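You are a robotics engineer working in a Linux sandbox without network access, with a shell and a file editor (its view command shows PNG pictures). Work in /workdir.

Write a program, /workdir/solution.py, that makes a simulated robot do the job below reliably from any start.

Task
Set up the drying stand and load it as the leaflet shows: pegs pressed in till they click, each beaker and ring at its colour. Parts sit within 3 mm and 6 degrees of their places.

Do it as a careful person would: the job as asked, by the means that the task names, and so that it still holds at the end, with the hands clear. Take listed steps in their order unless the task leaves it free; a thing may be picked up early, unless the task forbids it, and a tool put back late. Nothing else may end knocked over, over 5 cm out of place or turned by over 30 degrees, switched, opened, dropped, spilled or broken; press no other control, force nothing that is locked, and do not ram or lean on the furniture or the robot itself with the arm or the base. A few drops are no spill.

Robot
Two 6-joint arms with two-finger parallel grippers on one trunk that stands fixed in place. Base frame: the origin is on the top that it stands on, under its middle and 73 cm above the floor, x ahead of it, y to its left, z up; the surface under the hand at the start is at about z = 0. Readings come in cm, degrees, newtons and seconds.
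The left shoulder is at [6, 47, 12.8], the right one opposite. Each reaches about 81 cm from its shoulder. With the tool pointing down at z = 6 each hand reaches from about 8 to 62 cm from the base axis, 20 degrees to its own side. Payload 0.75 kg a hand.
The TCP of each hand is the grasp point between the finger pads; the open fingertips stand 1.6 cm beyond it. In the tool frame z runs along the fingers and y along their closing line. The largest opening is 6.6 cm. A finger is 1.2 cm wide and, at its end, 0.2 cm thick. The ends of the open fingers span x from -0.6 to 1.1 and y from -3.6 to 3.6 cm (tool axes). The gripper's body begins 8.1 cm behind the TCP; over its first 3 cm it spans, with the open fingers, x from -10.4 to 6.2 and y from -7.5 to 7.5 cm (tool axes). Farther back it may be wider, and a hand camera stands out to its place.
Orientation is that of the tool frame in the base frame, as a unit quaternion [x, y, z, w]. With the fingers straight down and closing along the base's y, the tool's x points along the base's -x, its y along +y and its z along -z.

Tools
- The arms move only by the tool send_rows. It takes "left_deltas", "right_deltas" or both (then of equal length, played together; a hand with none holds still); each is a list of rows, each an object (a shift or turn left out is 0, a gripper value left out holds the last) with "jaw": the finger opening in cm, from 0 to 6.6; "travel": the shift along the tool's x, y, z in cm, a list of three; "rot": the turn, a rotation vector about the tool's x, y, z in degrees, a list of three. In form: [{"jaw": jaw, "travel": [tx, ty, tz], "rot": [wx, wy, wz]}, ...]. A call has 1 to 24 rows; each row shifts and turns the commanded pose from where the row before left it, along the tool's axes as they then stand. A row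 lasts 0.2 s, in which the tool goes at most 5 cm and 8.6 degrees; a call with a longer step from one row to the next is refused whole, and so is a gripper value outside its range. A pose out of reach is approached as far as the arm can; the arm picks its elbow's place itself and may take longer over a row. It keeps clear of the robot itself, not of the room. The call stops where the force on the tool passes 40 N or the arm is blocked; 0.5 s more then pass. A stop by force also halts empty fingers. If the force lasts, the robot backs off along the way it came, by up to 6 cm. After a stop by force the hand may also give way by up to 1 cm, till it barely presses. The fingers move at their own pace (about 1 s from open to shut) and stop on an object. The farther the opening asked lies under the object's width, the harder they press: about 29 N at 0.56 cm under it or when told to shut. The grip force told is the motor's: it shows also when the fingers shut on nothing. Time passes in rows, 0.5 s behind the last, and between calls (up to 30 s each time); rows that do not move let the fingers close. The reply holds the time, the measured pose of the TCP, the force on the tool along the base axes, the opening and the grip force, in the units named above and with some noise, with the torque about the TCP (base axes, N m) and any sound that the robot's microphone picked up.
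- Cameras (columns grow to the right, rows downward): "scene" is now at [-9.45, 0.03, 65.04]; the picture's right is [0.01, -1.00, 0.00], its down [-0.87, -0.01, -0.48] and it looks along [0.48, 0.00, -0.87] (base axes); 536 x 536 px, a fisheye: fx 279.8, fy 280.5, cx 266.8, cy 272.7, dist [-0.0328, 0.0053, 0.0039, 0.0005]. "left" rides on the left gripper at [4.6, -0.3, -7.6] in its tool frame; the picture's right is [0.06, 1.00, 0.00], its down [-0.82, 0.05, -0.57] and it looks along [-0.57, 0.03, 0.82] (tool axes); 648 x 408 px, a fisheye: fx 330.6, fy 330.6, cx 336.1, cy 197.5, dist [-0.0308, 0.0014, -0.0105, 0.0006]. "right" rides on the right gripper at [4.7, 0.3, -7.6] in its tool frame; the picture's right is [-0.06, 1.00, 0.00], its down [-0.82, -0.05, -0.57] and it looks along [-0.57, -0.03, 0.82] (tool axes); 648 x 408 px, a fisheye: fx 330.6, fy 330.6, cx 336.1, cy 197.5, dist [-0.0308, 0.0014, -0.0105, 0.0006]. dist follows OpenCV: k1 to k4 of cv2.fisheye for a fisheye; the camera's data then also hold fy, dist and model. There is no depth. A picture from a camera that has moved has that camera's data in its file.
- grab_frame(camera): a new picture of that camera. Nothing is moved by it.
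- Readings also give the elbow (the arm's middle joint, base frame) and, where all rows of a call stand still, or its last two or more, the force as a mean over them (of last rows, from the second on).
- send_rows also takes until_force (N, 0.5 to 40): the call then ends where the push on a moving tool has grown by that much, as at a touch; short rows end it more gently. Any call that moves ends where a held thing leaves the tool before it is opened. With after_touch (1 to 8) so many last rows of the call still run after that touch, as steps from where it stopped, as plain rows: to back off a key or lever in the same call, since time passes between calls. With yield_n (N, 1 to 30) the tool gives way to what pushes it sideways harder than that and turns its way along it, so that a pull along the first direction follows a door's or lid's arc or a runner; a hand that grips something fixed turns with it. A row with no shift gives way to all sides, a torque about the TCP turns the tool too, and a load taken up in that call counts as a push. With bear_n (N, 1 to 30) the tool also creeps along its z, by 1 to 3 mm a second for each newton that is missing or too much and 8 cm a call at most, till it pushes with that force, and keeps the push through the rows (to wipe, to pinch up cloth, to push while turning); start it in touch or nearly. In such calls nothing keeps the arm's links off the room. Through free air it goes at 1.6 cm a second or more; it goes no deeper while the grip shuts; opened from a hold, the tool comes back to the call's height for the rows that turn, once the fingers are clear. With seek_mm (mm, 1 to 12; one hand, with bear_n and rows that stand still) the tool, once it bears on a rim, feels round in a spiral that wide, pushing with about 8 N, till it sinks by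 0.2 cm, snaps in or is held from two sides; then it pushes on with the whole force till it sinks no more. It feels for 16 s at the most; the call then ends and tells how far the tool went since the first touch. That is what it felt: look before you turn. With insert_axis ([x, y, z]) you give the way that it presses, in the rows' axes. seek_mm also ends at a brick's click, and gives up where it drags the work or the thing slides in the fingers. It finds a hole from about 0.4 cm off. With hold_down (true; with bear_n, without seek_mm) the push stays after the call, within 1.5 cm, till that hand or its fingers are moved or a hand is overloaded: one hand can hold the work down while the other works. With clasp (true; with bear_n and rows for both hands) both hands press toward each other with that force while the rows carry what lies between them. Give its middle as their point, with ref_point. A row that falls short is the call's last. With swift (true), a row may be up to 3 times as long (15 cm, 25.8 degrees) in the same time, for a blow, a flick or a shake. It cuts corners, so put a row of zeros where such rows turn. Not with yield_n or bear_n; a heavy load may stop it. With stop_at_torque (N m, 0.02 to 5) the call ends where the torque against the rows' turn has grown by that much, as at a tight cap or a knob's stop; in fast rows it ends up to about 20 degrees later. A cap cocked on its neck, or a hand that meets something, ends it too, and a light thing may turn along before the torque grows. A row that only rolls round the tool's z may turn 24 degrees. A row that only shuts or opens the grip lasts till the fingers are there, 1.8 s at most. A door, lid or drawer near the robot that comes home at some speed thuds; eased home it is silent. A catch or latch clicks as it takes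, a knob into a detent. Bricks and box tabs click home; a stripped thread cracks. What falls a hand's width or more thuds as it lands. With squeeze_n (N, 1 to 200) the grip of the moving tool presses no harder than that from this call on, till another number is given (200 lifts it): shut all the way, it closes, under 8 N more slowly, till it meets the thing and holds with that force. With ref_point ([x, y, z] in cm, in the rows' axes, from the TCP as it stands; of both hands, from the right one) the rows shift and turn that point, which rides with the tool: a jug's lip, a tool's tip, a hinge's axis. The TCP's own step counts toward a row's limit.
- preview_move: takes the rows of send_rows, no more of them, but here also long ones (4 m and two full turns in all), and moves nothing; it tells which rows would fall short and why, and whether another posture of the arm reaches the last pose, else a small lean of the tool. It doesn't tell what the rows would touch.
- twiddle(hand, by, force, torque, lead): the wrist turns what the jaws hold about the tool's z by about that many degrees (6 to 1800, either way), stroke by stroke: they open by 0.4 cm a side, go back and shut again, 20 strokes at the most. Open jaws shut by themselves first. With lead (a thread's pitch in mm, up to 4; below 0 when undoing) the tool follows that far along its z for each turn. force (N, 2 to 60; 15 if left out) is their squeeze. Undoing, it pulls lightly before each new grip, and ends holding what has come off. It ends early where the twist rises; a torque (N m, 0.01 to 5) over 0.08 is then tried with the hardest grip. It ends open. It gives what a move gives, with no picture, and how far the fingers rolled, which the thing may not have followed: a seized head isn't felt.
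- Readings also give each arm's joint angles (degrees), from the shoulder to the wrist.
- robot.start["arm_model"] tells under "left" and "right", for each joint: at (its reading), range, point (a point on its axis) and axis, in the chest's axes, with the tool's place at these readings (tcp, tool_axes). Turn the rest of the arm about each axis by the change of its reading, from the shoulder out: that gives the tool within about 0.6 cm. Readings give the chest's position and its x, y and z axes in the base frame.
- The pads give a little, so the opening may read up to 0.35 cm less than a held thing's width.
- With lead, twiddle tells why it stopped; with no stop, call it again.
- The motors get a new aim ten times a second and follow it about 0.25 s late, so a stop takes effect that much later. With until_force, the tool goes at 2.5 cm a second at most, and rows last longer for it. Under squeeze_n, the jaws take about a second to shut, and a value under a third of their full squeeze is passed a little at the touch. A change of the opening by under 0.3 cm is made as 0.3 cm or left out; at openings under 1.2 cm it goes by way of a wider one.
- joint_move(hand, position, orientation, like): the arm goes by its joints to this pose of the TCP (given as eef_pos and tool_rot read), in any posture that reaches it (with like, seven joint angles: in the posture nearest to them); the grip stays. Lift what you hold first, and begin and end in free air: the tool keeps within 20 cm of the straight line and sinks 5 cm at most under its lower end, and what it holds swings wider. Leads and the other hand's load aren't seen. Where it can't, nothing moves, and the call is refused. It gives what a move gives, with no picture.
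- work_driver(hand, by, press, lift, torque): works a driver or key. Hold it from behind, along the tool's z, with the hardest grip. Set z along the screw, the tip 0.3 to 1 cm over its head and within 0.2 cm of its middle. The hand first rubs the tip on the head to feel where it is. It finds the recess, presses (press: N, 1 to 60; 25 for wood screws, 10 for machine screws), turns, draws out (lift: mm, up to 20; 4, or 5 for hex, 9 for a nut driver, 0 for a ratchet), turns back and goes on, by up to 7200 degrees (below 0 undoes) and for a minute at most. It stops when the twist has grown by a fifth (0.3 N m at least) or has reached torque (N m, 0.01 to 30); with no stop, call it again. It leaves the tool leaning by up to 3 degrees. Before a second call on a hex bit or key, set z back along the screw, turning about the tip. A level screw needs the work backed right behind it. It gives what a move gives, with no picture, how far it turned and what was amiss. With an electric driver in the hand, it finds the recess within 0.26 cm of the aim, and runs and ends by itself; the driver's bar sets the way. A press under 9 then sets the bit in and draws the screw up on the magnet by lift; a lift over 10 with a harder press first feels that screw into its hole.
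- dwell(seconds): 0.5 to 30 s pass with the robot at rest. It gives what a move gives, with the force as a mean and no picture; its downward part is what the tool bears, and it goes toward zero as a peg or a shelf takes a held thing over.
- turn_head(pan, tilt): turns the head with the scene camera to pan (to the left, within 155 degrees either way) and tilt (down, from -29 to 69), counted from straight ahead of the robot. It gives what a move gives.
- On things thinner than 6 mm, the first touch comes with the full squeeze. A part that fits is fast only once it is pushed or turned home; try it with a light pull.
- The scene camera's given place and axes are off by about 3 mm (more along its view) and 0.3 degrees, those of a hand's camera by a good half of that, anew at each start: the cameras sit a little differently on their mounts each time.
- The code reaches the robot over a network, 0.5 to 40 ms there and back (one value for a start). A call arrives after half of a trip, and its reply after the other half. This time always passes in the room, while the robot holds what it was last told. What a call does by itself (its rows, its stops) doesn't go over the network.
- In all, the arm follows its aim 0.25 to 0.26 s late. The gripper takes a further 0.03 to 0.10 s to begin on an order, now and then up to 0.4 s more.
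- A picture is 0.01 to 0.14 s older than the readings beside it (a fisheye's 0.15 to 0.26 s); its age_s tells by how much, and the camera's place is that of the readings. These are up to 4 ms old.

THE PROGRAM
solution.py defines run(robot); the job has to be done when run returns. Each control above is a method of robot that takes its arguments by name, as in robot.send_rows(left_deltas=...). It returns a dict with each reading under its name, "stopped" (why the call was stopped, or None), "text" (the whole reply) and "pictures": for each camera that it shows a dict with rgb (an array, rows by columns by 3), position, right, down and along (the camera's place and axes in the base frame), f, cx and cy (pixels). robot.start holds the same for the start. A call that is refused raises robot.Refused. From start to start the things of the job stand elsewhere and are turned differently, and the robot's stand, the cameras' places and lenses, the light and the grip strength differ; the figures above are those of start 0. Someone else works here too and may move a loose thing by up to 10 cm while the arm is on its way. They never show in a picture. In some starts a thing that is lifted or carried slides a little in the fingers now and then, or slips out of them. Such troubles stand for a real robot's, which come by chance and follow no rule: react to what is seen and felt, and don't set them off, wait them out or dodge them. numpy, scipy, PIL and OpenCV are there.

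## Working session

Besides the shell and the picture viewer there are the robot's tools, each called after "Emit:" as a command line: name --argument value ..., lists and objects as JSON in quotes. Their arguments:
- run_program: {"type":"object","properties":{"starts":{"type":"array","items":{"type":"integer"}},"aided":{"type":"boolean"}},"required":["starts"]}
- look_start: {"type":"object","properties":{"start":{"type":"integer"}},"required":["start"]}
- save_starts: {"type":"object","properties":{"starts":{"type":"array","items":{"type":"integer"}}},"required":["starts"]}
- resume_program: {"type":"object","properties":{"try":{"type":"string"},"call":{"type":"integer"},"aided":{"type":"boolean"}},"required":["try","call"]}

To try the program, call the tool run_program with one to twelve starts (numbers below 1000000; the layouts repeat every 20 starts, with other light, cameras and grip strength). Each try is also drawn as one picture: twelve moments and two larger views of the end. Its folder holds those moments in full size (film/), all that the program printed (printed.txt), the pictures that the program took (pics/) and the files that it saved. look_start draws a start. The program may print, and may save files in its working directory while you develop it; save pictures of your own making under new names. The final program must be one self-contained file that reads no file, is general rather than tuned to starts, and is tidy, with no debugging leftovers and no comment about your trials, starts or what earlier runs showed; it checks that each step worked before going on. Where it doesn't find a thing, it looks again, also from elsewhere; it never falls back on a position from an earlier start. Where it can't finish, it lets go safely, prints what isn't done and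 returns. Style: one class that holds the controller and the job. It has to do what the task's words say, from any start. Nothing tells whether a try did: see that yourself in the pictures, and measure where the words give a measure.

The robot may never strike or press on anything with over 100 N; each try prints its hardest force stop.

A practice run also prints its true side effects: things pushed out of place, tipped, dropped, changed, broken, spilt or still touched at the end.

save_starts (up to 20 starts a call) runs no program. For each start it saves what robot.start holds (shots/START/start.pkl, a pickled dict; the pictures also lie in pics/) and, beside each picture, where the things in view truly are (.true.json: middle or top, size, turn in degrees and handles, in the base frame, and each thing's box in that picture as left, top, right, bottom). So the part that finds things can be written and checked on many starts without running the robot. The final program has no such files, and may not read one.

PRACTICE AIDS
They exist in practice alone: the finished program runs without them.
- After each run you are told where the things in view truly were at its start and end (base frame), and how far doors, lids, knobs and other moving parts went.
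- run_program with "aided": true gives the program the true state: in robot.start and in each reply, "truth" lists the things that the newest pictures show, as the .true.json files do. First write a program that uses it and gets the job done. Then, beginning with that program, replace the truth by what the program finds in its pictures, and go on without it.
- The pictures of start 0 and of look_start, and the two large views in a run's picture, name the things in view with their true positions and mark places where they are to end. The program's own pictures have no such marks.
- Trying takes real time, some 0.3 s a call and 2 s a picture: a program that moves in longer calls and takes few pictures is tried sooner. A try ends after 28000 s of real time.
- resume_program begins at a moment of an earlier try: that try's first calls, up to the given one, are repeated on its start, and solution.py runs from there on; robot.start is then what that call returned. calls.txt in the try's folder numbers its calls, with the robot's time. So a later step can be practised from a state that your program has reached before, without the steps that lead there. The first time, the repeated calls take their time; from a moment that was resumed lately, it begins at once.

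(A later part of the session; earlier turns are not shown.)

```bash
cd /workdir && sed -n 1,420p src/b_ctl.py
```

```text
class DryingStand:
    """Controller and job. A step that goes amiss raises RuntimeError, and is then tried anew."""

    def __init__(self, robot):
        self.robot, self.now = robot, robot.start
        self.arms = {hand: make_arm(robot.start['arm_model'][hand], robot.start['chest position']) for hand in HANDS}
        for hand, arm in self.arms.items():
            arm.command, arm.load, arm.hold = self.joints(hand), None, None
        self.gains = {camera: np.ones(3, np.float32) for camera in ('scene', *HANDS)}
        self.stand, self.peg_tray, self.beaker_tray = make_stand(), make_peg_tray(), make_beaker_tray()
        self.supports = [self.beaker_tray, self.peg_tray, self.stand]
        self.parts = [make_part(kind, 'white' if 'peg' in kind else colour) for kind, places in STEPS for colour in places]

    # ------------------------------------------------------------ readings

    def joints(self, hand):
        """The joint readings, made finer with the reading of the tool's place."""
        arm = self.arms[hand]
        q = np.radians(self.now[f'{hand}_joint angles'])[arm.used]
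        tool, points, axes = chain(arm, q)
        J = jacobian(tool[:3, 3], points, axes)[:3]
        return q + J.T @ np.linalg.solve(J @ J.T + 10 * np.eye(3), self.now[f'{hand}_eef_pos'] - tool[:3, 3])

    def tool(self, hand):
        """The tool's true pose."""
        return true_chain(self.arms[hand], self.joints(hand))[0]

    def opening(self, hand):
        return self.now[f'{hand}_opening']

    def holder(self, part):
        return next((hand for hand, arm in self.arms.items() if arm.load is part), None)

    def resting(self):
        """The parts that are in no hand and whose places are known."""
        return [part for part in self.parts if part.pose is not None and not self.holder(part)]

    # ------------------------------------------------------------ moving

    def send(self, hand, commands, jaw=None, pace=1.0, rest=2, pressing=False):
        """Leads the joints' commands through a path."""
        arm, rows = self.arms[hand], []
        for command in commands:
            way = chain(arm, np.linspace(arm.command, command, 9))[0]
            moves = twist(np.linalg.inv(way[:-1]) @ way[1:]).reshape(8, 2, 3)
            count = int(8 * (np.linalg.norm(moves, axis=2).max(0) / [4.5, np.radians(8)]).max() / pace) + 1
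            way = chain(arm, np.linspace(arm.command, command, count + 1))[0]
            rows += [{'travel': move[:3].tolist(), 'rot': np.degrees(move[3:]).tolist()}
                     for move in twist(np.linalg.inv(way[:-1]) @ way[1:])]
            arm.command = command
        rows += [{'travel': [0, 0, 0]} for _ in range(rest)]
        if jaw is not None:
            rows[0]['jaw'] = float(jaw)
        for first in range(0, len(rows), 24):
            self.now = self.robot.send_rows(**{f'{hand}_deltas': rows[first:first + 24]})
            if self.now['stopped']:
                break
        q = self.joints(hand)
        if arm.load:
            arm.load.pose = self.tool(hand) @ arm.hold
        if self.now['stopped']:
            arm.command = q
            if not pressing:
                raise RuntimeError(self.now['stopped'])
        elif not pressing:
            arm.command = q + np.clip(arm.command - q, -PLAY, PLAY)

    def follow(self, hand, path, **options):
        """Moves the joints through a path, leading each by its play in the way that it goes."""
        q, commands = self.joints(hand), []
        lead = self.arms[hand].command - q
        for goal in path:
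            lead = np.where(np.abs(goal - q) > PLAY / 2, np.sign(goal - q) * PLAY, lead)
            commands.append(goal + lead)
            q = goal
        self.send(hand, commands, **options)

    def glide(self, hand, goal, pace=0.4):
        """Takes the tool straight to a pose."""
        for _ in range(2):
            start = self.tool(hand)
            way = twist(np.linalg.inv(start) @ goal)
            shares = np.linspace(0, 1, int(np.linalg.norm(way[:3]) / 1.5) + 2)[1:, None]
            line = start @ pose(shares * way[:3], shares * way[3:])
            self.follow(hand, solve_joints(self.arms[hand], line, seed=self.joints(hand))[0], pace=pace)
            if apart(self.tool(hand), goal) < 0.5:
                return
        if apart(self.tool(hand), goal) > 0.9:
            self.send(hand, [self.joints(hand)])
            raise RuntimeError(f'something is in the way of the {hand} hand')

    def settle(self, hand, point, target, tolerance=0.08, slack=0.2):
        """Brings a point of the tool frame to a target in small steps of the three big joints."""
        arm = self.arms[hand]
        for _ in range(7):
            q = self.joints(hand)
            tool, points, axes = true_chain(arm, q)
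            miss = target - carry(tool, point)[0]
            print('   settle', miss * 10)  # dbg
            if np.hypot(*miss[:2]) < tolerance and abs(miss[2]) < slack:
                break
            J = jacobian(target - miss, points, axes)[:3, :3]
            miss[2] *= 0.7 * (abs(miss[2]) > slack / 2)
            step = np.r_[np.linalg.solve(J.T @ J + np.eye(3), J.T @ miss), 0, 0, 0]
            going = np.abs(step) > PLAY / 8
            self.send(hand, [np.where(going, q + 0.7 * step + np.sign(step) * PLAY, arm.command)])
            moved = going & ((self.joints(hand) - q) * np.sign(step) > PLAY / 8)
            arm.command = np.where(moved, self.joints(hand) + np.sign(step) * PLAY, arm.command)

    def grip(self, hand, jaw, squeeze=200):
        self.now = self.robot.send_rows(**{f'{hand}_deltas': [{'jaw': jaw}]}, squeeze_n=squeeze)

    def clearance(self, points, ignore=None, skim=1.0):
        """How far each set of points stays from all that is there; heights over level tops count skim-fold."""
        x, y, z = np.moveaxis(points.astype(np.float32), -1, 0)
        posts = [[(-4, 0, 6, 100)], [(*carry(self.stand.pose, np.r_[CUP, 0])[0, :2], 1.2, 5.4)]]
        posts += [columns(part) for part in self.resting() if part is not ignore]
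        gaps = np.minimum(skim * z, 50 + 0.4 * z - x)
        for px, py, radius, top in np.vstack(posts).astype(np.float32):
            gaps = np.minimum(gaps, np.maximum(np.hypot(x - px, y - py) - radius, z - top))
        low = z < 6
        for support in self.supports:
            for deck in support.decks:
                beside = deck_gap(support.pose, deck, points[low])
                gaps[low] = np.minimum(gaps[low], np.maximum(beside, skim * (z[low] - deck[:, 2].max())))
        return gaps.min(-1)

    def travel(self, hand, goal, jaw=None, margin=1.5):
        """Goes to the joint readings goal, no higher than it takes to pass over everything."""
        arm = self.arms[hand]
        shape = gripper_points(max(self.opening(hand), jaw or 0))[::2]
        if arm.load:
            shape = np.vstack([shape, carry(arm.hold, body_points(arm.load))])
        ends = np.array([self.joints(hand), goal])
        tools = true_chain(arm, ends)[0]
        lowest = carry(tools, shape)[..., 2].min(1)
        reaches = np.linalg.norm((tools[:, :3, 3] - arm.points[0])[:, :2], axis=1)
        for level in np.r_[np.arange(lowest.min(), 22, 1.5), 22]:
            tops = ends - np.outer(np.maximum(level - lowest, 0) / reaches, np.eye(6)[1])
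            gaps = self.clearance(carry(true_chain(arm, np.linspace(*tops, 20))[0], shape))
            if gaps.min() >= min(margin, gaps[0], gaps[-1]) - 0.05 and gaps.min() > 0.6:
                break
        self.follow(hand, [*tops, goal], jaw=jaw)

    def park(self, hand):
        goal = pose((24, 36 * np.sign(self.arms[hand].points[0, 1]), 27), (0, np.pi, 0))
        if apart(self.tool(hand), goal) > 5:
            self.travel(hand, solve_joints(self.arms[hand], goal)[0], margin=3)

    def make_room(self, hand):
        """Takes the other hand out of this one's way."""
        self.park(HANDS[1 - HANDS.index(hand)])

    # ------------------------------------------------------------ looking

    def look(self, camera):
        """Takes a picture; the view holds the camera's true pose and the pixels that it is blind at."""
        picture = self.robot.grab_frame(camera=camera)['pictures'][camera]
        axes = np.transpose([picture['right'], picture['down'], picture['along']])
        view = SimpleNamespace(camera=camera, image=picture['rgb'] * self.gains[camera], maps={},
                               pose=pose(picture['position'], Rotation.from_matrix(axes).as_rotvec()),
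                               focal=np.array([picture['f'], picture['fy']]), dist=np.array(picture['dist']),
                               centre=np.array([picture['cx'], picture['cy']]))
        blind = np.ones(view.image.shape[:2], np.uint8)
        cv2.circle(blind, view.centre.astype(int).tolist(), int(view.focal[0]), 0, -1)
        if camera in HANDS:
            view.read, view.q, view.tool = view.pose, self.joints(camera), self.tool(camera)
            view.pose = true_camera(self.arms[camera], view.q, view.read)
            for finger in finger_sections(self.opening(camera), FINGER[:, 0]):
                fill(blind, outline(view, carry(view.tool, finger.reshape(-1, 3)))[1], 1)
        view.blind = cv2.dilate(blind, np.ones((9, 9))) > 0
        return view

    def layers(self, view, thing):
        """What lies behind a thing in a view, as tones, and the pixels at which it would be hidden."""
        def distance(one):
            if self.holder(one):
                return -5
            return 500 if one.decks or one.pose is None else np.linalg.norm((one.pose - view.pose)[:2, 3])

        backdrop, front = (np.zeros(view.blind.shape, np.uint8) for _ in range(2))
        for other in sorted(self.supports + self.parts, key=distance, reverse=True):
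            if other is not thing and other.pose is not None:
                paint(view, other, other.pose, front if distance(other) < distance(thing) - 1.5 else backdrop)
        return backdrop, view.blind | (cv2.dilate(front, np.ones((5, 5))) > 0)

    def measure(self, view, thing, spread, poses=None, count=3, reaches=(8, 5, 3, 2)):
        """The best fit of a thing to a view: from its known pose or, if poses are given, the likeliest of them."""
        backdrop, hidden = self.layers(view, thing)
        starts = [thing.pose] if poses is None else best_poses(view, thing, poses, hidden, count)
        fits = [fit_pose(view, thing, start, spread, backdrop, hidden, reaches) for start in starts]
        return max(fits, key=merit, default=NO_FIT)

    def balance(self, view):
        """Takes out a camera's colour cast, by the stand's grey."""
        tones = np.zeros(view.blind.shape, np.uint8)
        paint(view, self.stand, self.stand.pose, tones)
        greys = view.image[(tones == TONES.index('stone')) & ~view.blind]
        change = np.divide(COLOURS['stone'], np.median(greys, 0)).astype(np.float32)
        self.gains[view.camera] = self.gains[view.camera] * change / change.mean()
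        view.image, view.maps = view.image * change / change.mean(), {}

    def height_under(self, points):
        """Height of what things at these points would rest on."""
        heights = np.zeros(len(points))
        for support in self.supports:
            for deck in support.decks:
                heights = np.maximum(heights, deck[:, 2].max() * (deck_gap(support.pose, deck, points) < 0))
        return heights

    def shift(self, thing, T):
        """Gives a thing a new pose, and takes along what rests on it."""
        for part in self.resting() if thing.decks else ():
            if deck_gap(thing.pose, thing.decks[0], part.pose[:3, 3]) < 0:
                part.pose = T @ np.linalg.inv(thing.pose) @ part.pose
        thing.pose = T

    def sight(self, view, thing):
        """Measures a resting thing near where it is thought to be. Gives None if too little of it is in view."""
        spread = NEAR_LEVEL if thing.decks else STANDING if lean(thing.pose) < 45 else LYING
        fit = self.measure(view, thing, spread)
        if fit.size < 20:
            return None
        if fit.share < 0.8:
            poses = None if thing.decks else pose_grid((0, 0, 0), 2.0, 0.2) @ thing.pose
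            fit = max(fit, self.measure(view, thing, spread, poses, 2, WIDE[1:]), key=merit)
        print('   sight', thing.name, '%.2f' % fit.share, fit.count, twist(np.linalg.inv(thing.pose) @ fit.pose) * [10, 10, 10, 57, 57, 57])  # dbg
        if fit.share < 0.55:
            return False
        self.shift(thing, fit.pose)
        return True

    def search(self, view, thing, centre):
        """Seeks a thing all round a point; a part may stand or lie."""
        if thing.decks:
            poses = pose_grid(centre * [1, 1, 0], 13, 0.5, heading(thing.pose) + np.radians(np.arange(-45, 46, 3)))
            fit = self.measure(view, thing, ON_LEVEL, poses, 2, WIDE)
        else:
            fit, others = NO_FIT, [part.pose[:3, 3] for part in self.resting() if part.name == thing.name and part is not thing]
            for attitude, spread, step, yaws in ((np.eye(4), STANDING, 0.3, [0]), (lying(thing), LYING, 0.5, range(0, 360, 12))):
                poses = pose_grid(centre, 16, step, np.radians(yaws))
                poses[:, 2, 3] = self.height_under(poses[:, :3, 3])
                for other in others:
                    poses = poses[np.linalg.norm((poses[:, :3, 3] - other)[:, :2], axis=1) > 2]
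                fit = max(fit, self.measure(view, thing, spread, poses @ attitude, 5, WIDE[1:]), key=merit)
        print('   search', thing.name, '%.2f' % fit.share, fit.count, None if fit.pose is None else (fit.pose[:3, 3], lean(fit.pose)))  # dbg
        if fit.share < 0.65 or fit.count < 25:
            return False
        self.shift(thing, fit.pose)
        return True

    def check_hold(self, hand, view):
        """Measures how the part lies in the fingers, where it may have slid or turned."""
        arm = self.arms[hand]
        fit = self.measure(view, arm.load, IN_HAND)
        if fit.share < 0.8:
            slides = box(np.linspace(-1, 1, 9), [0], np.linspace(-1.5, 2.5, 17))[:, None]
            swings = pose(PAD + slides, np.outer(np.radians(np.arange(-40, 41, 4)), (0, 1, 0))).reshape(-1, 4, 4)
            poses = view.tool @ swings @ pose(-PAD) @ arm.hold
            fit = max(fit, self.measure(view, arm.load, IN_HAND, reaches=WIDE),
                      self.measure(view, arm.load, IN_HAND, poses, 3, WIDE[1:]), key=merit)
        print('   hold', arm.load.name, '%.2f' % fit.share, fit.count, None if fit.pose is None else twist(np.linalg.inv(arm.load.pose) @ fit.pose) * [10, 10, 10, 57, 57, 57], self.opening(hand))  # dbg
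        if fit.share > 0.5 and fit.count > 15:
            arm.load.pose, arm.hold = fit.pose, np.linalg.inv(view.tool) @ fit.pose

    def viewpoint(self, hand, target, distance, swing=0, tilt=0, margin=4.0):
        """Joint readings at which the hand camera sees a target well, as near the asked view as can be."""
        arm = self.arms[hand]
        swings, tilts, backs = (a.ravel() for a in np.meshgrid(np.arange(-120, 121, 15), np.arange(-10, 51, 10), (0, 3, 6)))
        bearing = np.arctan2(*(target - arm.points[0])[1::-1])
        goals = (pose(target, np.outer(bearing + np.radians(swings), UP)) @ leaning(tilts)
                 @ pose(np.outer(distance + backs, (0.26, 0, -0.966)) - CAMERA))
        q, reached = solve_joints(arm, goals)
        costs = np.abs(swings - swing) / 30 + np.abs(tilts - tilt) / 10 + backs / 3 + strain(arm, q, reached)
        for best in np.argsort(costs)[:np.isfinite(costs).sum()]:
            if self.clearance(carry(goals[best], gripper_points(FULL_OPENING))) > margin:
                return q[best]
        return None

    def look_from_above(self, hand, target, swing=0):
        """A view of a place and all round it, or None if the hand can't get there."""
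        goal = self.viewpoint(hand, target, 26, swing)
        if goal is None:
            return None
        self.make_room(hand)
        self.travel(hand, goal, jaw=None if self.arms[hand].load else FULL_OPENING, margin=3)
        return self.look(hand)

    def inspect(self, hand, target, swing=0):
        """Measures anew all that can be seen from above a place, and seeks what has been moved."""
        view = self.look_from_above(hand, target, swing)
        for thing in self.supports + self.resting() if view else ():
            near = np.linalg.norm((thing.pose[:3, 3] - target)[:2]) < 20
            if near and len(thing.probes) and not getattr(thing, 'clicked', False) and self.sight(view, thing) is False:
                self.search(view, thing, thing.pose[:3, 3])
        return view

    def find(self, part, last):
        """Seeks a part that isn't where it was: from above its last place, then farther and farther from that."""
        part.pose = None
        spots = box((14, 27, 40), np.arange(-39, 40, 13), [0])
        spots = spots[np.argsort(np.linalg.norm(spots - last, axis=1))]
        for spot, swing in [(last * [1, 1, 0], swing) for swing in (0, 70, -70)] + [(spot, 0) for spot in spots]:
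            view = self.inspect('left' if spot[1] > 0 else 'right', spot + 2 * UP, swing)
            if view and self.search(view, part, spot):
                return

    # ------------------------------------------------------------ getting ready

    def spot(self, view, thing, poses, count, reaches):
        """Finds a thing in a scene view. Gives its pose, or None."""
        fit = self.measure(view, thing, ON_LEVEL, poses, count, reaches)
        print('  ', thing.name, '%.2f' % fit.share, fit.count, None if fit.pose is None else (fit.pose[:3, 3], np.degrees(heading(fit.pose))))  # dbg
        return fit.pose if fit.share > 0.5 else None

    def survey(self):
        """Finds the stand, the trays and the parts with the scene camera."""
        coloured = [part for part in self.parts if part.kind in ('beaker', 'ring')]
        for pan, tilt in ((0, 58), (0, 66), (20, 58), (-20, 58)):
            self.now = self.robot.turn_head(pan=pan, tilt=tilt)
            view = self.look('scene')
            for thing in self.supports + self.parts:
                thing.pose = None
            for support in (self.stand, self.peg_tray):
                poses = np.vstack([pose_grid((30, y, 0), 20, 1.0, np.radians(np.arange(0, 360, 5))) for y in (-26, 0, 26)])
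                support.pose = self.spot(view, support, poses, 1, (4, 2, 2))
                if self.stand.pose is not None:
                    self.balance(view)
            for part in coloured:
                part.pose = self.spot(view, part, pose_grid((32, 0, 0.7), 48, 0.4), 6, (3, 2))
            if all(thing.pose is not None for thing in (self.stand, self.peg_tray, *coloured)):
                break
        else:
            raise RuntimeError('the stand and its parts are not all to be seen')
        for part, socket in zip([part for part in self.parts if part.pose is None], SOCKETS):
            part.pose = self.peg_tray.pose @ pose(socket)
        places = np.array([part.pose[:3, 3] for part in coloured]) * [1, 1, 0]
        long_way = np.linalg.svd(places - places.mean(0))[2][0]
        self.beaker_tray.pose = pose(places.mean(0), np.arctan2(long_way[1], long_way[0]) * UP)
        fit = self.measure(view, self.beaker_tray, ON_LEVEL, reaches=(4, 2, 2))
        if fit.share > 0.5:
            self.beaker_tray.pose = fit.pose

    def study_stand(self, hand):
        """Looks at the empty stand from several sides, and learns from that how the arm truly stands."""
        arm, sightings, misfits = self.arms[hand], [], []
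        for along, distance, swing, tilt in CALIBRATION_VIEWS:
            margin = 5 if len(sightings) < 2 else 3
            goal = self.viewpoint(hand, carry(self.stand.pose, np.array([along, 0, SLAB_TOP]))[0], distance, swing, tilt, margin)
            if goal is None:
                continue
            self.travel(hand, goal, margin=margin)
            view = self.look(hand)
            poses = pose_grid(self.stand.pose[:3, 3], 9, 0.5, heading(self.stand.pose) + np.radians(np.arange(-20, 21, 2.5)))
            fit = self.measure(view, self.stand, (2, 2, 2, 0.1, 0.1, 0.1), poses, 1, WIDE)
            print(hand, 'calib %.2f' % fit.share, fit.count, None if fit.pose is None else twist(np.linalg.inv(self.stand.pose) @ fit.pose) * [10, 10, 10, 57, 57, 57])  # dbg
            if fit.share < 0.65 or fit.count < 80:
                continue
            if len(sightings) >= 2 and apart(fit.pose, self.stand.pose) > 2:
                return False
            sightings.append(SimpleNamespace(q=view.q, read=view.read, information=fit.information,
                                             stand=np.linalg.inv(view.pose) @ fit.pose))
            misfits = calibrate(arm, sightings, self.stand.pose)
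            view.pose = true_camera(arm, view.q, view.read)
            self.balance(view)
        print(misfits, arm.errors / ERROR_SPREAD)  # dbg
        return np.sum(np.less(misfits, 6)) >= 5

    def calibrate_arm(self, hand):
        """Studies the stand till that has gone well while the stand stayed where it was."""
        for _ in range(4):
            self.make_room(hand)
            studied = self.study_stand(hand)
            self.park(hand)
            fit = self.measure(self.look('scene'), self.stand, ON_LEVEL, reaches=(4, 2, 2))
            print('   stand again %.2f' % fit.share, fit.count, twist(np.linalg.inv(self.stand.pose) @ fit.pose) * [10, 10, 10, 57, 57, 57])  # dbg
            if studied and fit.share > 0.65 and apart(fit.pose, self.stand.pose) < 0.3:
                return
            self.arms[hand].errors = np.zeros(len(ERROR_SPREAD))
            self.survey()
        raise RuntimeError(f'the {hand} arm could not be calibrated')

    # ------------------------------------------------------------ planning

    def stances(self, hand, part, seat, holds):
        """For each way to hold a part, the best tool pose that has it at a seat, and the cost of that pose."""
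        arm = self.arms[hand]
        spins = pose(turn=np.outer(np.radians(np.arange(0, 360, 10)), UP))
        tools = seat @ spins @ np.linalg.inv(holds)[:, None]
        costs = 0
        for goals in (raised(tools, part.grasp.entry + 1.5), tools @ pose(RETREAT), tools):
            q, reached = solve_joints(arm, goals)
            costs = costs + (strain(arm, q, reached) + np.maximum(1 - q[..., 2] / np.radians(55), 0) * 2) * 0.67
        costs += np.abs(q[..., 3]) + 0.2 * np.abs(q[..., 5])
        able = np.isfinite(costs)
        if able.any():
            shape = gripper_points(part.grasp.opening)
            shape = np.vstack([shape, shape[::3] + RETREAT / 2, shape[1::3] + RETREAT])
            room = self.clearance(carry(tools[able], shape), ignore=part, skim=5)
            costs[able] += np.where(room > 0.45, 4 * np.maximum(1.5 - room, 0) ** 2, np.inf)
        best = np.arange(len(holds)), costs.argmin(1)
        return tools[best], costs[best]

    def plan(self, part, start, seat):
        """The best hand and tool pose to take a part with at one pose so as to bring it to another."""
        grasp, plans = part.grasp, [SimpleNamespace(cost=np.inf)]
        holds = np.linalg.inv(pose(grasp.height * UP) @ leaning(np.array(grasp.tilts)) @ pose(-PAD - grasp.depth * UP))
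        for hand in HANDS:
            tools, taking = self.stances(hand, part, start, holds)
            if np.isfinite(taking).any():
                costs = taking + self.stances(hand, part, seat, holds)[1] + np.abs(np.subtract(grasp.tilts, grasp.tilts[0])) / 20
                plans += [SimpleNamespace(hand=hand, tool=tool, cost=cost, tilt=tilt) for tool, cost, tilt in zip(tools, costs, grasp.tilts)]
        return min(plans, key=lambda plan: plan.cost)

    def free_spots(self, part, near):
        """Upright poses on the bare table with room all round, the nearest to a point first."""
        spots = box(np.arange(12, 45, 3), np.arange(-30, 31, 3), [0])
        spots = spots[self.clearance(spots[:, None] + 0.3 * UP, ignore=part, skim=100) > 5.5]
```

```bash
cd /workdir && sed -n 420,660p src/b_ctl.py; cat src/z_dev.py; cat exp_p.py; cat build.sh; cat t30.py; ls runs
```

```text
        spots = spots[self.clearance(spots[:, None] + 0.3 * UP, ignore=part, skim=100) > 5.5]
        return pose(spots[np.argsort(np.linalg.norm(spots - near, axis=1))])

    def stopover(self, part, seat, direct):
        """A place on the table by way of which a part gets to its seat more easily than directly, or None."""
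        if direct < 6 or 'peg' in part.kind:
            return None
        spots = self.free_spots(part, np.array([22, 0, 0]))[:16:2]
        costs = [self.plan(part, part.pose, spot).cost + self.plan(part, spot, seat).cost + 3 for spot in spots]
        print('   stopover', direct, np.array(costs))  # dbg
        return spots[np.argmin(costs)] if min(costs, default=np.inf) < direct else None

    # ------------------------------------------------------------ handling

    def seat(self, part):
        return self.stand.pose @ part.place

    def seated(self, part):
        """Whether a part sits in its place, with some margin on what the task allows."""
        if part.pose is None or self.holder(part):
            return False
        if 'peg' in part.kind:
            return part.clicked
        miss = np.linalg.inv(self.seat(part)) @ part.pose
        middle = carry(miss, part.profile[-1, 1] / 2 * UP)[0]
        return np.hypot(*middle[:2]) < 0.22 and abs(miss[2, 3]) < 0.35 and lean(miss) < 4

    def pick(self, part, plan):
        """Grips a part as planned."""
        hand, arm, grasp = plan.hand, self.arms[plan.hand], part.grasp
        print('PICK', part.name, plan.hand, plan.tilt, '%.1f' % plan.cost)  # dbg
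        self.make_room(hand)
        before = part.pose
        self.travel(hand, solve_joints(arm, plan.tool @ pose(RETREAT))[0], jaw=grasp.opening)
        if not self.sight(self.look(hand), part):
            self.find(part, before[:3, 3])
            raise RuntimeError(f'the {part.name} was not where it had been')
        if apart(part.pose, before) > 1:
            raise RuntimeError(f'the {part.name} has shifted')
        tool, point = part.pose @ np.linalg.inv(before) @ plan.tool, PAD + grasp.depth * UP
        self.glide(hand, tool)
        self.settle(hand, point, carry(tool, point)[0], 0.12)
        self.grip(hand, 0, grasp.squeeze)
        print('   gripped', self.opening(hand), self.now[f'{hand}_finger_force'])  # dbg
        if abs(self.opening(hand) - grasp.width) > 0.55:
            raise RuntimeError(f'the fingers missed the {part.name}')
        arm.load, arm.hold = part, np.linalg.inv(self.tool(hand)) @ part.pose

    def aim(self, hand, seat):
        """The tool pose that has the held part at a seat, with the least turn."""
        arm = self.arms[hand]
        spin = np.linalg.inv(seat) @ self.tool(hand) @ arm.hold
        return seat @ pose(turn=heading(spin) * UP) @ np.linalg.inv(arm.hold)

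    def carry_over(self, hand, seat):
        """Lifts the held part and brings it over a seat."""
        arm = self.arms[hand]
        part, height = arm.load, arm.load.grasp.entry + 1.5
        rise = self.height_under(part.pose[None, :3, 3])[0] + height - part.pose[2, 3]
        if rise > 0.5:
            self.glide(hand, raised(self.tool(hand), rise), 0.3)
        self.check_hold(hand, self.look(hand))
        tools, costs = self.stances(hand, part, seat, arm.hold[None])
        if not np.isfinite(costs[0]):
            self.set_aside(hand)
            raise RuntimeError(f'the {part.name} lay badly in the fingers')
        self.travel(hand, solve_joints(arm, raised(tools[0], height))[0])

    def line_up(self, hand):
        """Measures the held part and the stand in one picture. Gives the part's seat."""
        part, before, view = self.arms[hand].load, self.stand.pose, self.look(hand)
        self.check_hold(hand, view)
        if self.sight(view, self.stand) is False and not self.search(view, self.stand, before[:3, 3]):
            self.inspect(hand, before[:3, 3] + 8 * UP)
            raise RuntimeError('the stand was not where it had been')
        if apart(self.stand.pose @ part.place, before @ part.place) > 1:
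            raise RuntimeError('the stand has shifted')
        return self.seat(part)

    def hover(self, hand, seat, height, slack=0.2):
        """Brings the held part's foot exactly over a seat, as if the part stood that high over it."""
        arm = self.arms[hand]
        foot, goal = arm.load.profile[0, 1] * UP, raised(self.aim(hand, seat), height)
        if apart(self.tool(hand), goal) > 0.5:
            self.glide(hand, goal, 0.3)
        self.settle(hand, carry(arm.hold, foot)[0], carry(raised(seat, height), foot)[0], slack=slack)

    def report(self, label, hand, look=True):  # dbg
        arm = self.arms[hand]  # dbg
        part, seat = arm.load, self.seat(arm.load)  # dbg
        print('  ', label, 'read', twist(np.linalg.inv(seat) @ part.pose)[:3] * 10, 'lean', (np.linalg.inv(seat) @ part.pose)[:2, 2] * 57, 'e', np.degrees(arm.command - self.joints(hand)), self.now[f'{hand}_ft_force'])  # dbg
        if look:  # dbg
            view = self.look(hand)  # dbg
            fit, stand = self.measure(view, part, IN_HAND), self.measure(view, self.stand, NEAR_LEVEL)  # dbg
            seen = np.linalg.inv(stand.pose @ part.place) @ fit.pose  # dbg
            print('  ', label, 'SEEN %.2f' % fit.share, seen[:3, 3] * 10, 'lean', seen[:2, 2] * 57, 'slip', twist(np.linalg.inv(part.pose) @ fit.pose) * [10, 10, 10, 57, 57, 57])  # dbg

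    def press(self, hand, seat):
        """Feeds the held peg into its hole, then pushes it straight down, harder and harder, till it clicks.

        Each joint is led by what it yields under the push, and trimmed so that the peg stays upright."""
        arm, home = self.arms[hand], self.aim(hand, seat)
        peg, trim, force, feeds = arm.load, np.zeros(6), 1.0, 0
        while force < 36 and feeds < 6 and not peg.clicked and not self.now['stopped']:
            q = self.joints(hand)
            tool, points, axes = true_chain(arm, q)
            height = tool[2, 3] - home[2, 3]
            force, feeds = (force + 3, feeds) if height < 0.85 else (force + 0.4, feeds + 1)
            goal = solve_joints(arm, raised(home, max(height, 0)), seed=q)[0]
            torque = -force * jacobian(peg.pose[:3, 3], points, axes)[2]
            trim += (goal - q) * [0.7, 0, 0.7, 0.7, 0.7, 0]
            self.send(hand, [goal + trim + torque / STIFFNESS + PLAY * [0, 0.8, 0, 0, 0, 0]], pressing=True)
            print('   F %.1f' % force, 'goal-q', np.degrees(goal - self.joints(hand)), 'trim', np.degrees(trim))  # dbg
            peg.clicked = 'click' in self.now['text']
            self.report('press', hand, DEBUG_LOOK)  # dbg
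        self.send(hand, [self.joints(hand)])
        self.report('eased', hand, DEBUG_LOOK)  # dbg
        if feeds >= 6:
            raise RuntimeError('the peg missed its hole')

    def release(self, hand):
        """Opens the fingers and draws back to where the hand camera sees what they held."""
        arm = self.arms[hand]
        self.grip(hand, arm.load.grasp.opening)
        arm.load = None
        self.glide(hand, self.tool(hand) @ pose(RETREAT))

    def put(self, hand):
        """Brings the held part into its place on the stand, lets go and measures where it sits."""
        part = self.arms[hand].load
        if apart(part.pose, self.seat(part)) > 0.8:
            self.carry_over(hand, self.seat(part))
            seat = self.line_up(hand)
            if part.kind in ('beaker', 'ring'):
                self.glide(hand, raised(self.aim(hand, seat), part.grasp.entry + 0.5))
            else:
                self.hover(hand, seat, part.grasp.entry + 0.35)
                seat = self.line_up(hand)
                self.hover(hand, seat, part.grasp.entry + 0.3)
        else:
            seat = self.line_up(hand)
        if 'peg' in part.kind:
            self.report('over', hand, False)  # dbg
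            self.press(hand, seat)
        else:
            self.glide(hand, raised(self.aim(hand, seat), 0.5), 0.3)
            seat = self.line_up(hand)
            self.hover(hand, seat, 0.1, slack=0.12)
            self.report('before', hand, False)  # dbg
        self.release(hand)
        view = self.look(hand)
        self.sight(view, self.stand)
        seen = self.sight(view, part)
        print('   PLACED', part.name, seen, part.clicked, twist(np.linalg.inv(self.seat(part)) @ part.pose)[:3] * 10, 'lean %.1f' % lean(part.pose))  # dbg
        if part.clicked:
            part.pose = self.seat(part)
        elif not seen:
            self.find(part, part.pose[:3, 3])

    def set_down(self, hand, spot):
        """Stands the held part on the table."""
        self.carry_over(hand, spot)
        self.check_hold(hand, self.look(hand))
        self.hover(hand, spot, 0.1, slack=0.12)
        self.release(hand)

    def set_aside(self, hand):
        """Lays the held part down on a free spot, whichever way it lies in the fingers."""
        part = self.arms[hand].load
        for spot in self.free_spots(part, part.pose[:3, 3] * [1, 1, 0]):
            tool = self.tool(hand)
            points = np.vstack([carry(part.pose, body_points(part)), carry(tool, gripper_points(part.grasp.opening))])
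            tool = pose(spot[:3, 3] - np.r_[part.pose[:2, 3], points[:, 2].min() - 0.2]) @ tool
            q, reached = solve_joints(self.arms[hand], raised(tool, 3))
            if reached and self.clearance(carry(tool, gripper_points(part.grasp.opening)), skim=5) > 0.5:
                self.travel(hand, q)
                self.glide(hand, tool)
                break
        self.release(hand)

    def recover(self):
        """After a setback: frees the hands, and seeks a part that has slipped out of one."""
        for hand, arm in self.arms.items():
            part = arm.load
            if part:
                self.send(hand, [], rest=5)
                if self.opening(hand) < part.grasp.width - 0.8:
                    arm.load = None
                    self.find(part, part.pose[:3, 3])
            elif self.clearance(carry(self.tool(hand), gripper_points(self.opening(hand)))) < 0.8:
                self.grip(hand, min(self.opening(hand) + 2.5, FULL_OPENING))
                self.glide(hand, self.tool(hand) @ pose(RETREAT))

    # ------------------------------------------------------------ the job

    def advance(self, part):
        """Takes a part one move nearer to its place."""
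        if not self.holder(part):
            plan = self.plan(part, part.pose, self.seat(part))
            spot = self.stopover(part, self.seat(part), plan.cost)
            if spot is not None:
                plan = self.plan(part, part.pose, spot)
            if not np.isfinite(plan.cost):
                self.find(part, part.pose[:3, 3])
                raise RuntimeError(f'no hand can take the {part.name} as it lies')
            self.pick(part, plan)
            if spot is not None:
                return self.set_down(plan.hand, spot)
        self.put(self.holder(part))

    def bring(self, part):
        """Works at a part till it sits in its place."""
        for _ in range(8):
            if self.seated(part) or part.pose is None:
                break
            try:
                self.advance(part)
            except RuntimeError as setback:
                print(f'Setback: {setback}')
                self.recover()
        if not self.seated(part):
            raise RuntimeError(f'the {part.name} could not be brought to its place')

    def load(self, kind, places):
        """Brings the parts of a kind to their places, the one farthest from their tray first."""
        parts = [part for part in self.parts if part.kind == kind]
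        places = {colour: pose((x, y, SLAB_TOP)) for colour, (x, y) in places.items()}
        for colour in sorted(places, key=lambda colour: -apart(self.stand.pose @ places[colour], parts[0].pose)):
            fitting = [part for part in parts if part.place is None and part.name in (kind, f'{colour} {kind}')]
            if len(fitting) > 1:
                fitting.sort(key=lambda part: self.plan(part, part.pose, self.stand.pose @ places[colour]).cost)
            fitting[0].place = places[colour]
            self.bring(fitting[0])


class Logged:
    def __init__(s, robot):
        import pickle
        s._r = robot; s.start = robot.start; s.Refused = robot.Refused
        s._f = open('log.pkl', 'wb'); s._n = 0; s.truth = robot.start.get('truth')
        s._put('start', {}, robot.start)
    def _put(s, name, kw, r):
        import pickle
        d = {k: v for k, v in r.items() if k != 'pictures'}
        d['pictures'] = {c: {k: v for k, v in p.items() if k != 'rgb'} for c, p in r.get('pictures', {}).items()}
        pickle.dump((s._n, name, kw, d), s._f); s._f.flush()
    def __getattr__(s, name):
        f = getattr(s._r, name)
        def call(**kw):
            r = f(**kw); s._n += 1
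            s._put(name, kw, r)
            if r.get('truth'): s.truth = r['truth']
            if name == 'grab_frame': print(f'[{s._n} {kw["camera"]}]')
            else:
                extra = [l for l in r['text'].split('\n') if not l.startswith(('time', 'left', 'right', 'chest', 'head', 'stops so far'))]
                if extra or r['stopped']: print(f'[{s._n}]', r['stopped'], extra)
            return r
        return call


def _instrument(job, robot):
    import pickle
    out = open('fits.pkl', 'wb'); plain = job.measure
    def measure(view, thing, *a, **k):
        fit = plain(view, thing, *a, **k)
        state = {i: (None if t.pose is None else t.pose.copy()) for i, t in enumerate(job.supports + job.parts)}
        index = [i for i, t in enumerate(job.supports + job.parts) if t is thing][0]
        loads = {h: [i for i, t in enumerate(job.supports + job.parts) if t is arm.load] for h, arm in job.arms.items()}
        pickle.dump(dict(call=view.call, view={k_: v for k_, v in vars(view).items() if k_ not in ('image', 'maps', 'blind')}, blind=np.packbits(view.blind),
                         gains=job.gains[view.camera], index=index, state=state, loads=loads, fit=vars(fit), spread=a[0] if a else None), out); out.flush()
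        return fit
    job.measure = measure; plain_look = job.look
    def look(camera):
        view = plain_look(camera); view.call = robot._n
        return view
    job.look = look
    for name in ('advance', 'put'):
        def wrap(*a, _f=getattr(job, name), **k):
            _save(job, robot)
            return _f(*a, **k)
        setattr(job, name, wrap)


def _save(job, robot):
    import pickle
    state = {k: v for k, v in vars(job).items() if k not in ('robot', 'now') and not callable(v)}
    pickle.dump(state, open(f'state_{robot._n}.pkl', 'wb'))
    print('   (state', robot._n, ')')


def _restore(job, path):
    import pickle
    vars(job).update(pickle.load(open(path, 'rb')))


def run(robot):
    np.set_printoptions(precision=2, suppress=True, linewidth=190)
    robot = Logged(robot)
    job = DryingStand(robot)
    _instrument(job, robot)
    EXPERIMENT(job, robot)


DEBUG_LOOK = True


def EXPERIMENT(job, robot):
    job.survey()
    job.calibrate_arm('right')
    job.inspect('right', job.peg_tray.pose[:3, 3] + 3 * UP)
    job.load(*STEPS[0])
    job.park('right')
#!/bin/bash
# build.sh final | build.sh dev [experiment file]
cd /workdir
if [ "$1" = final ]; then cat src/[a-y]_*.py src/zz_run.py > solution.py; else cat src/[a-y]_*.py src/z_dev.py ${2:-exp_full.py} > solution.py; fi
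python3 -m py_compile solution.py && wc -l solution.py
from dv import *
def data(run,h):
    log=loadlog(run); st=log[0][3]; job=S.DryingStand(types.SimpleNamespace(start=st)); arm=job.arms[h]
    meas=lambda d:S.pose(d[h+'_eef_pos'],S.Rotation.from_quat(d[h+'_tool_rot']).as_rotvec())
    T=meas(st); out=[]
    for n,name,kw,d in log[1:]:
        if h+'_deltas' in kw:
            Ts=[T]
            for r in kw[h+'_deltas']:
                T=T@S.pose(r.get('travel',[0,0,0]),np.radians(r.get('rot',[0,0,0]))); Ts.append(T)
            job.now=d; q=job.joints(h); M=meas(d); C,P,A=S.chain(arm,q); J=S.jacobian(C[:3,3],P,A)
            err=np.r_[T[:3,3]-M[:3,3],S.twist(T@np.linalg.inv(M))[3:]]
            if d['stopped']: T=M
            out.append(types.SimpleNamespace(n=n,Ts=Ts,q=q,M=M,J=J,err=err,e=np.linalg.solve(J,err),d=d,raw=np.array(d[h+'_joint angles'])[arm.used]))
    return arm,out
if __name__=='__main__':
    arm,o=data(glob.glob('runs/'+sys.argv[1]+'*')[0],'right'); f=lambda a:np.array2string(a,formatter={'float_kind':'{:5.2f}'.format})
    for a,b in zip(o,o[1:]):
        if int(sys.argv[2])<=b.n<=int(sys.argv[3]):
            dT=np.r_[b.Ts[-1][:3,3]-b.Ts[0][:3,3],S.twist(b.Ts[-1]@np.linalg.inv(b.Ts[0]))[3:]]
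            print(b.n,len(b.Ts)-1,'|d| %.1fmm %.2f'%(np.linalg.norm(dT[:3])*10,np.degrees(np.linalg.norm(dT[3:]))),'dc',f(np.degrees(np.linalg.solve(b.J,dT))),'dq',f(np.degrees(b.q-a.q)),'e',f(np.degrees(b.e)))
002_start0
003_start0
003_start12
004_start0
005_start3
006_start3
007_start3
008_start3
```

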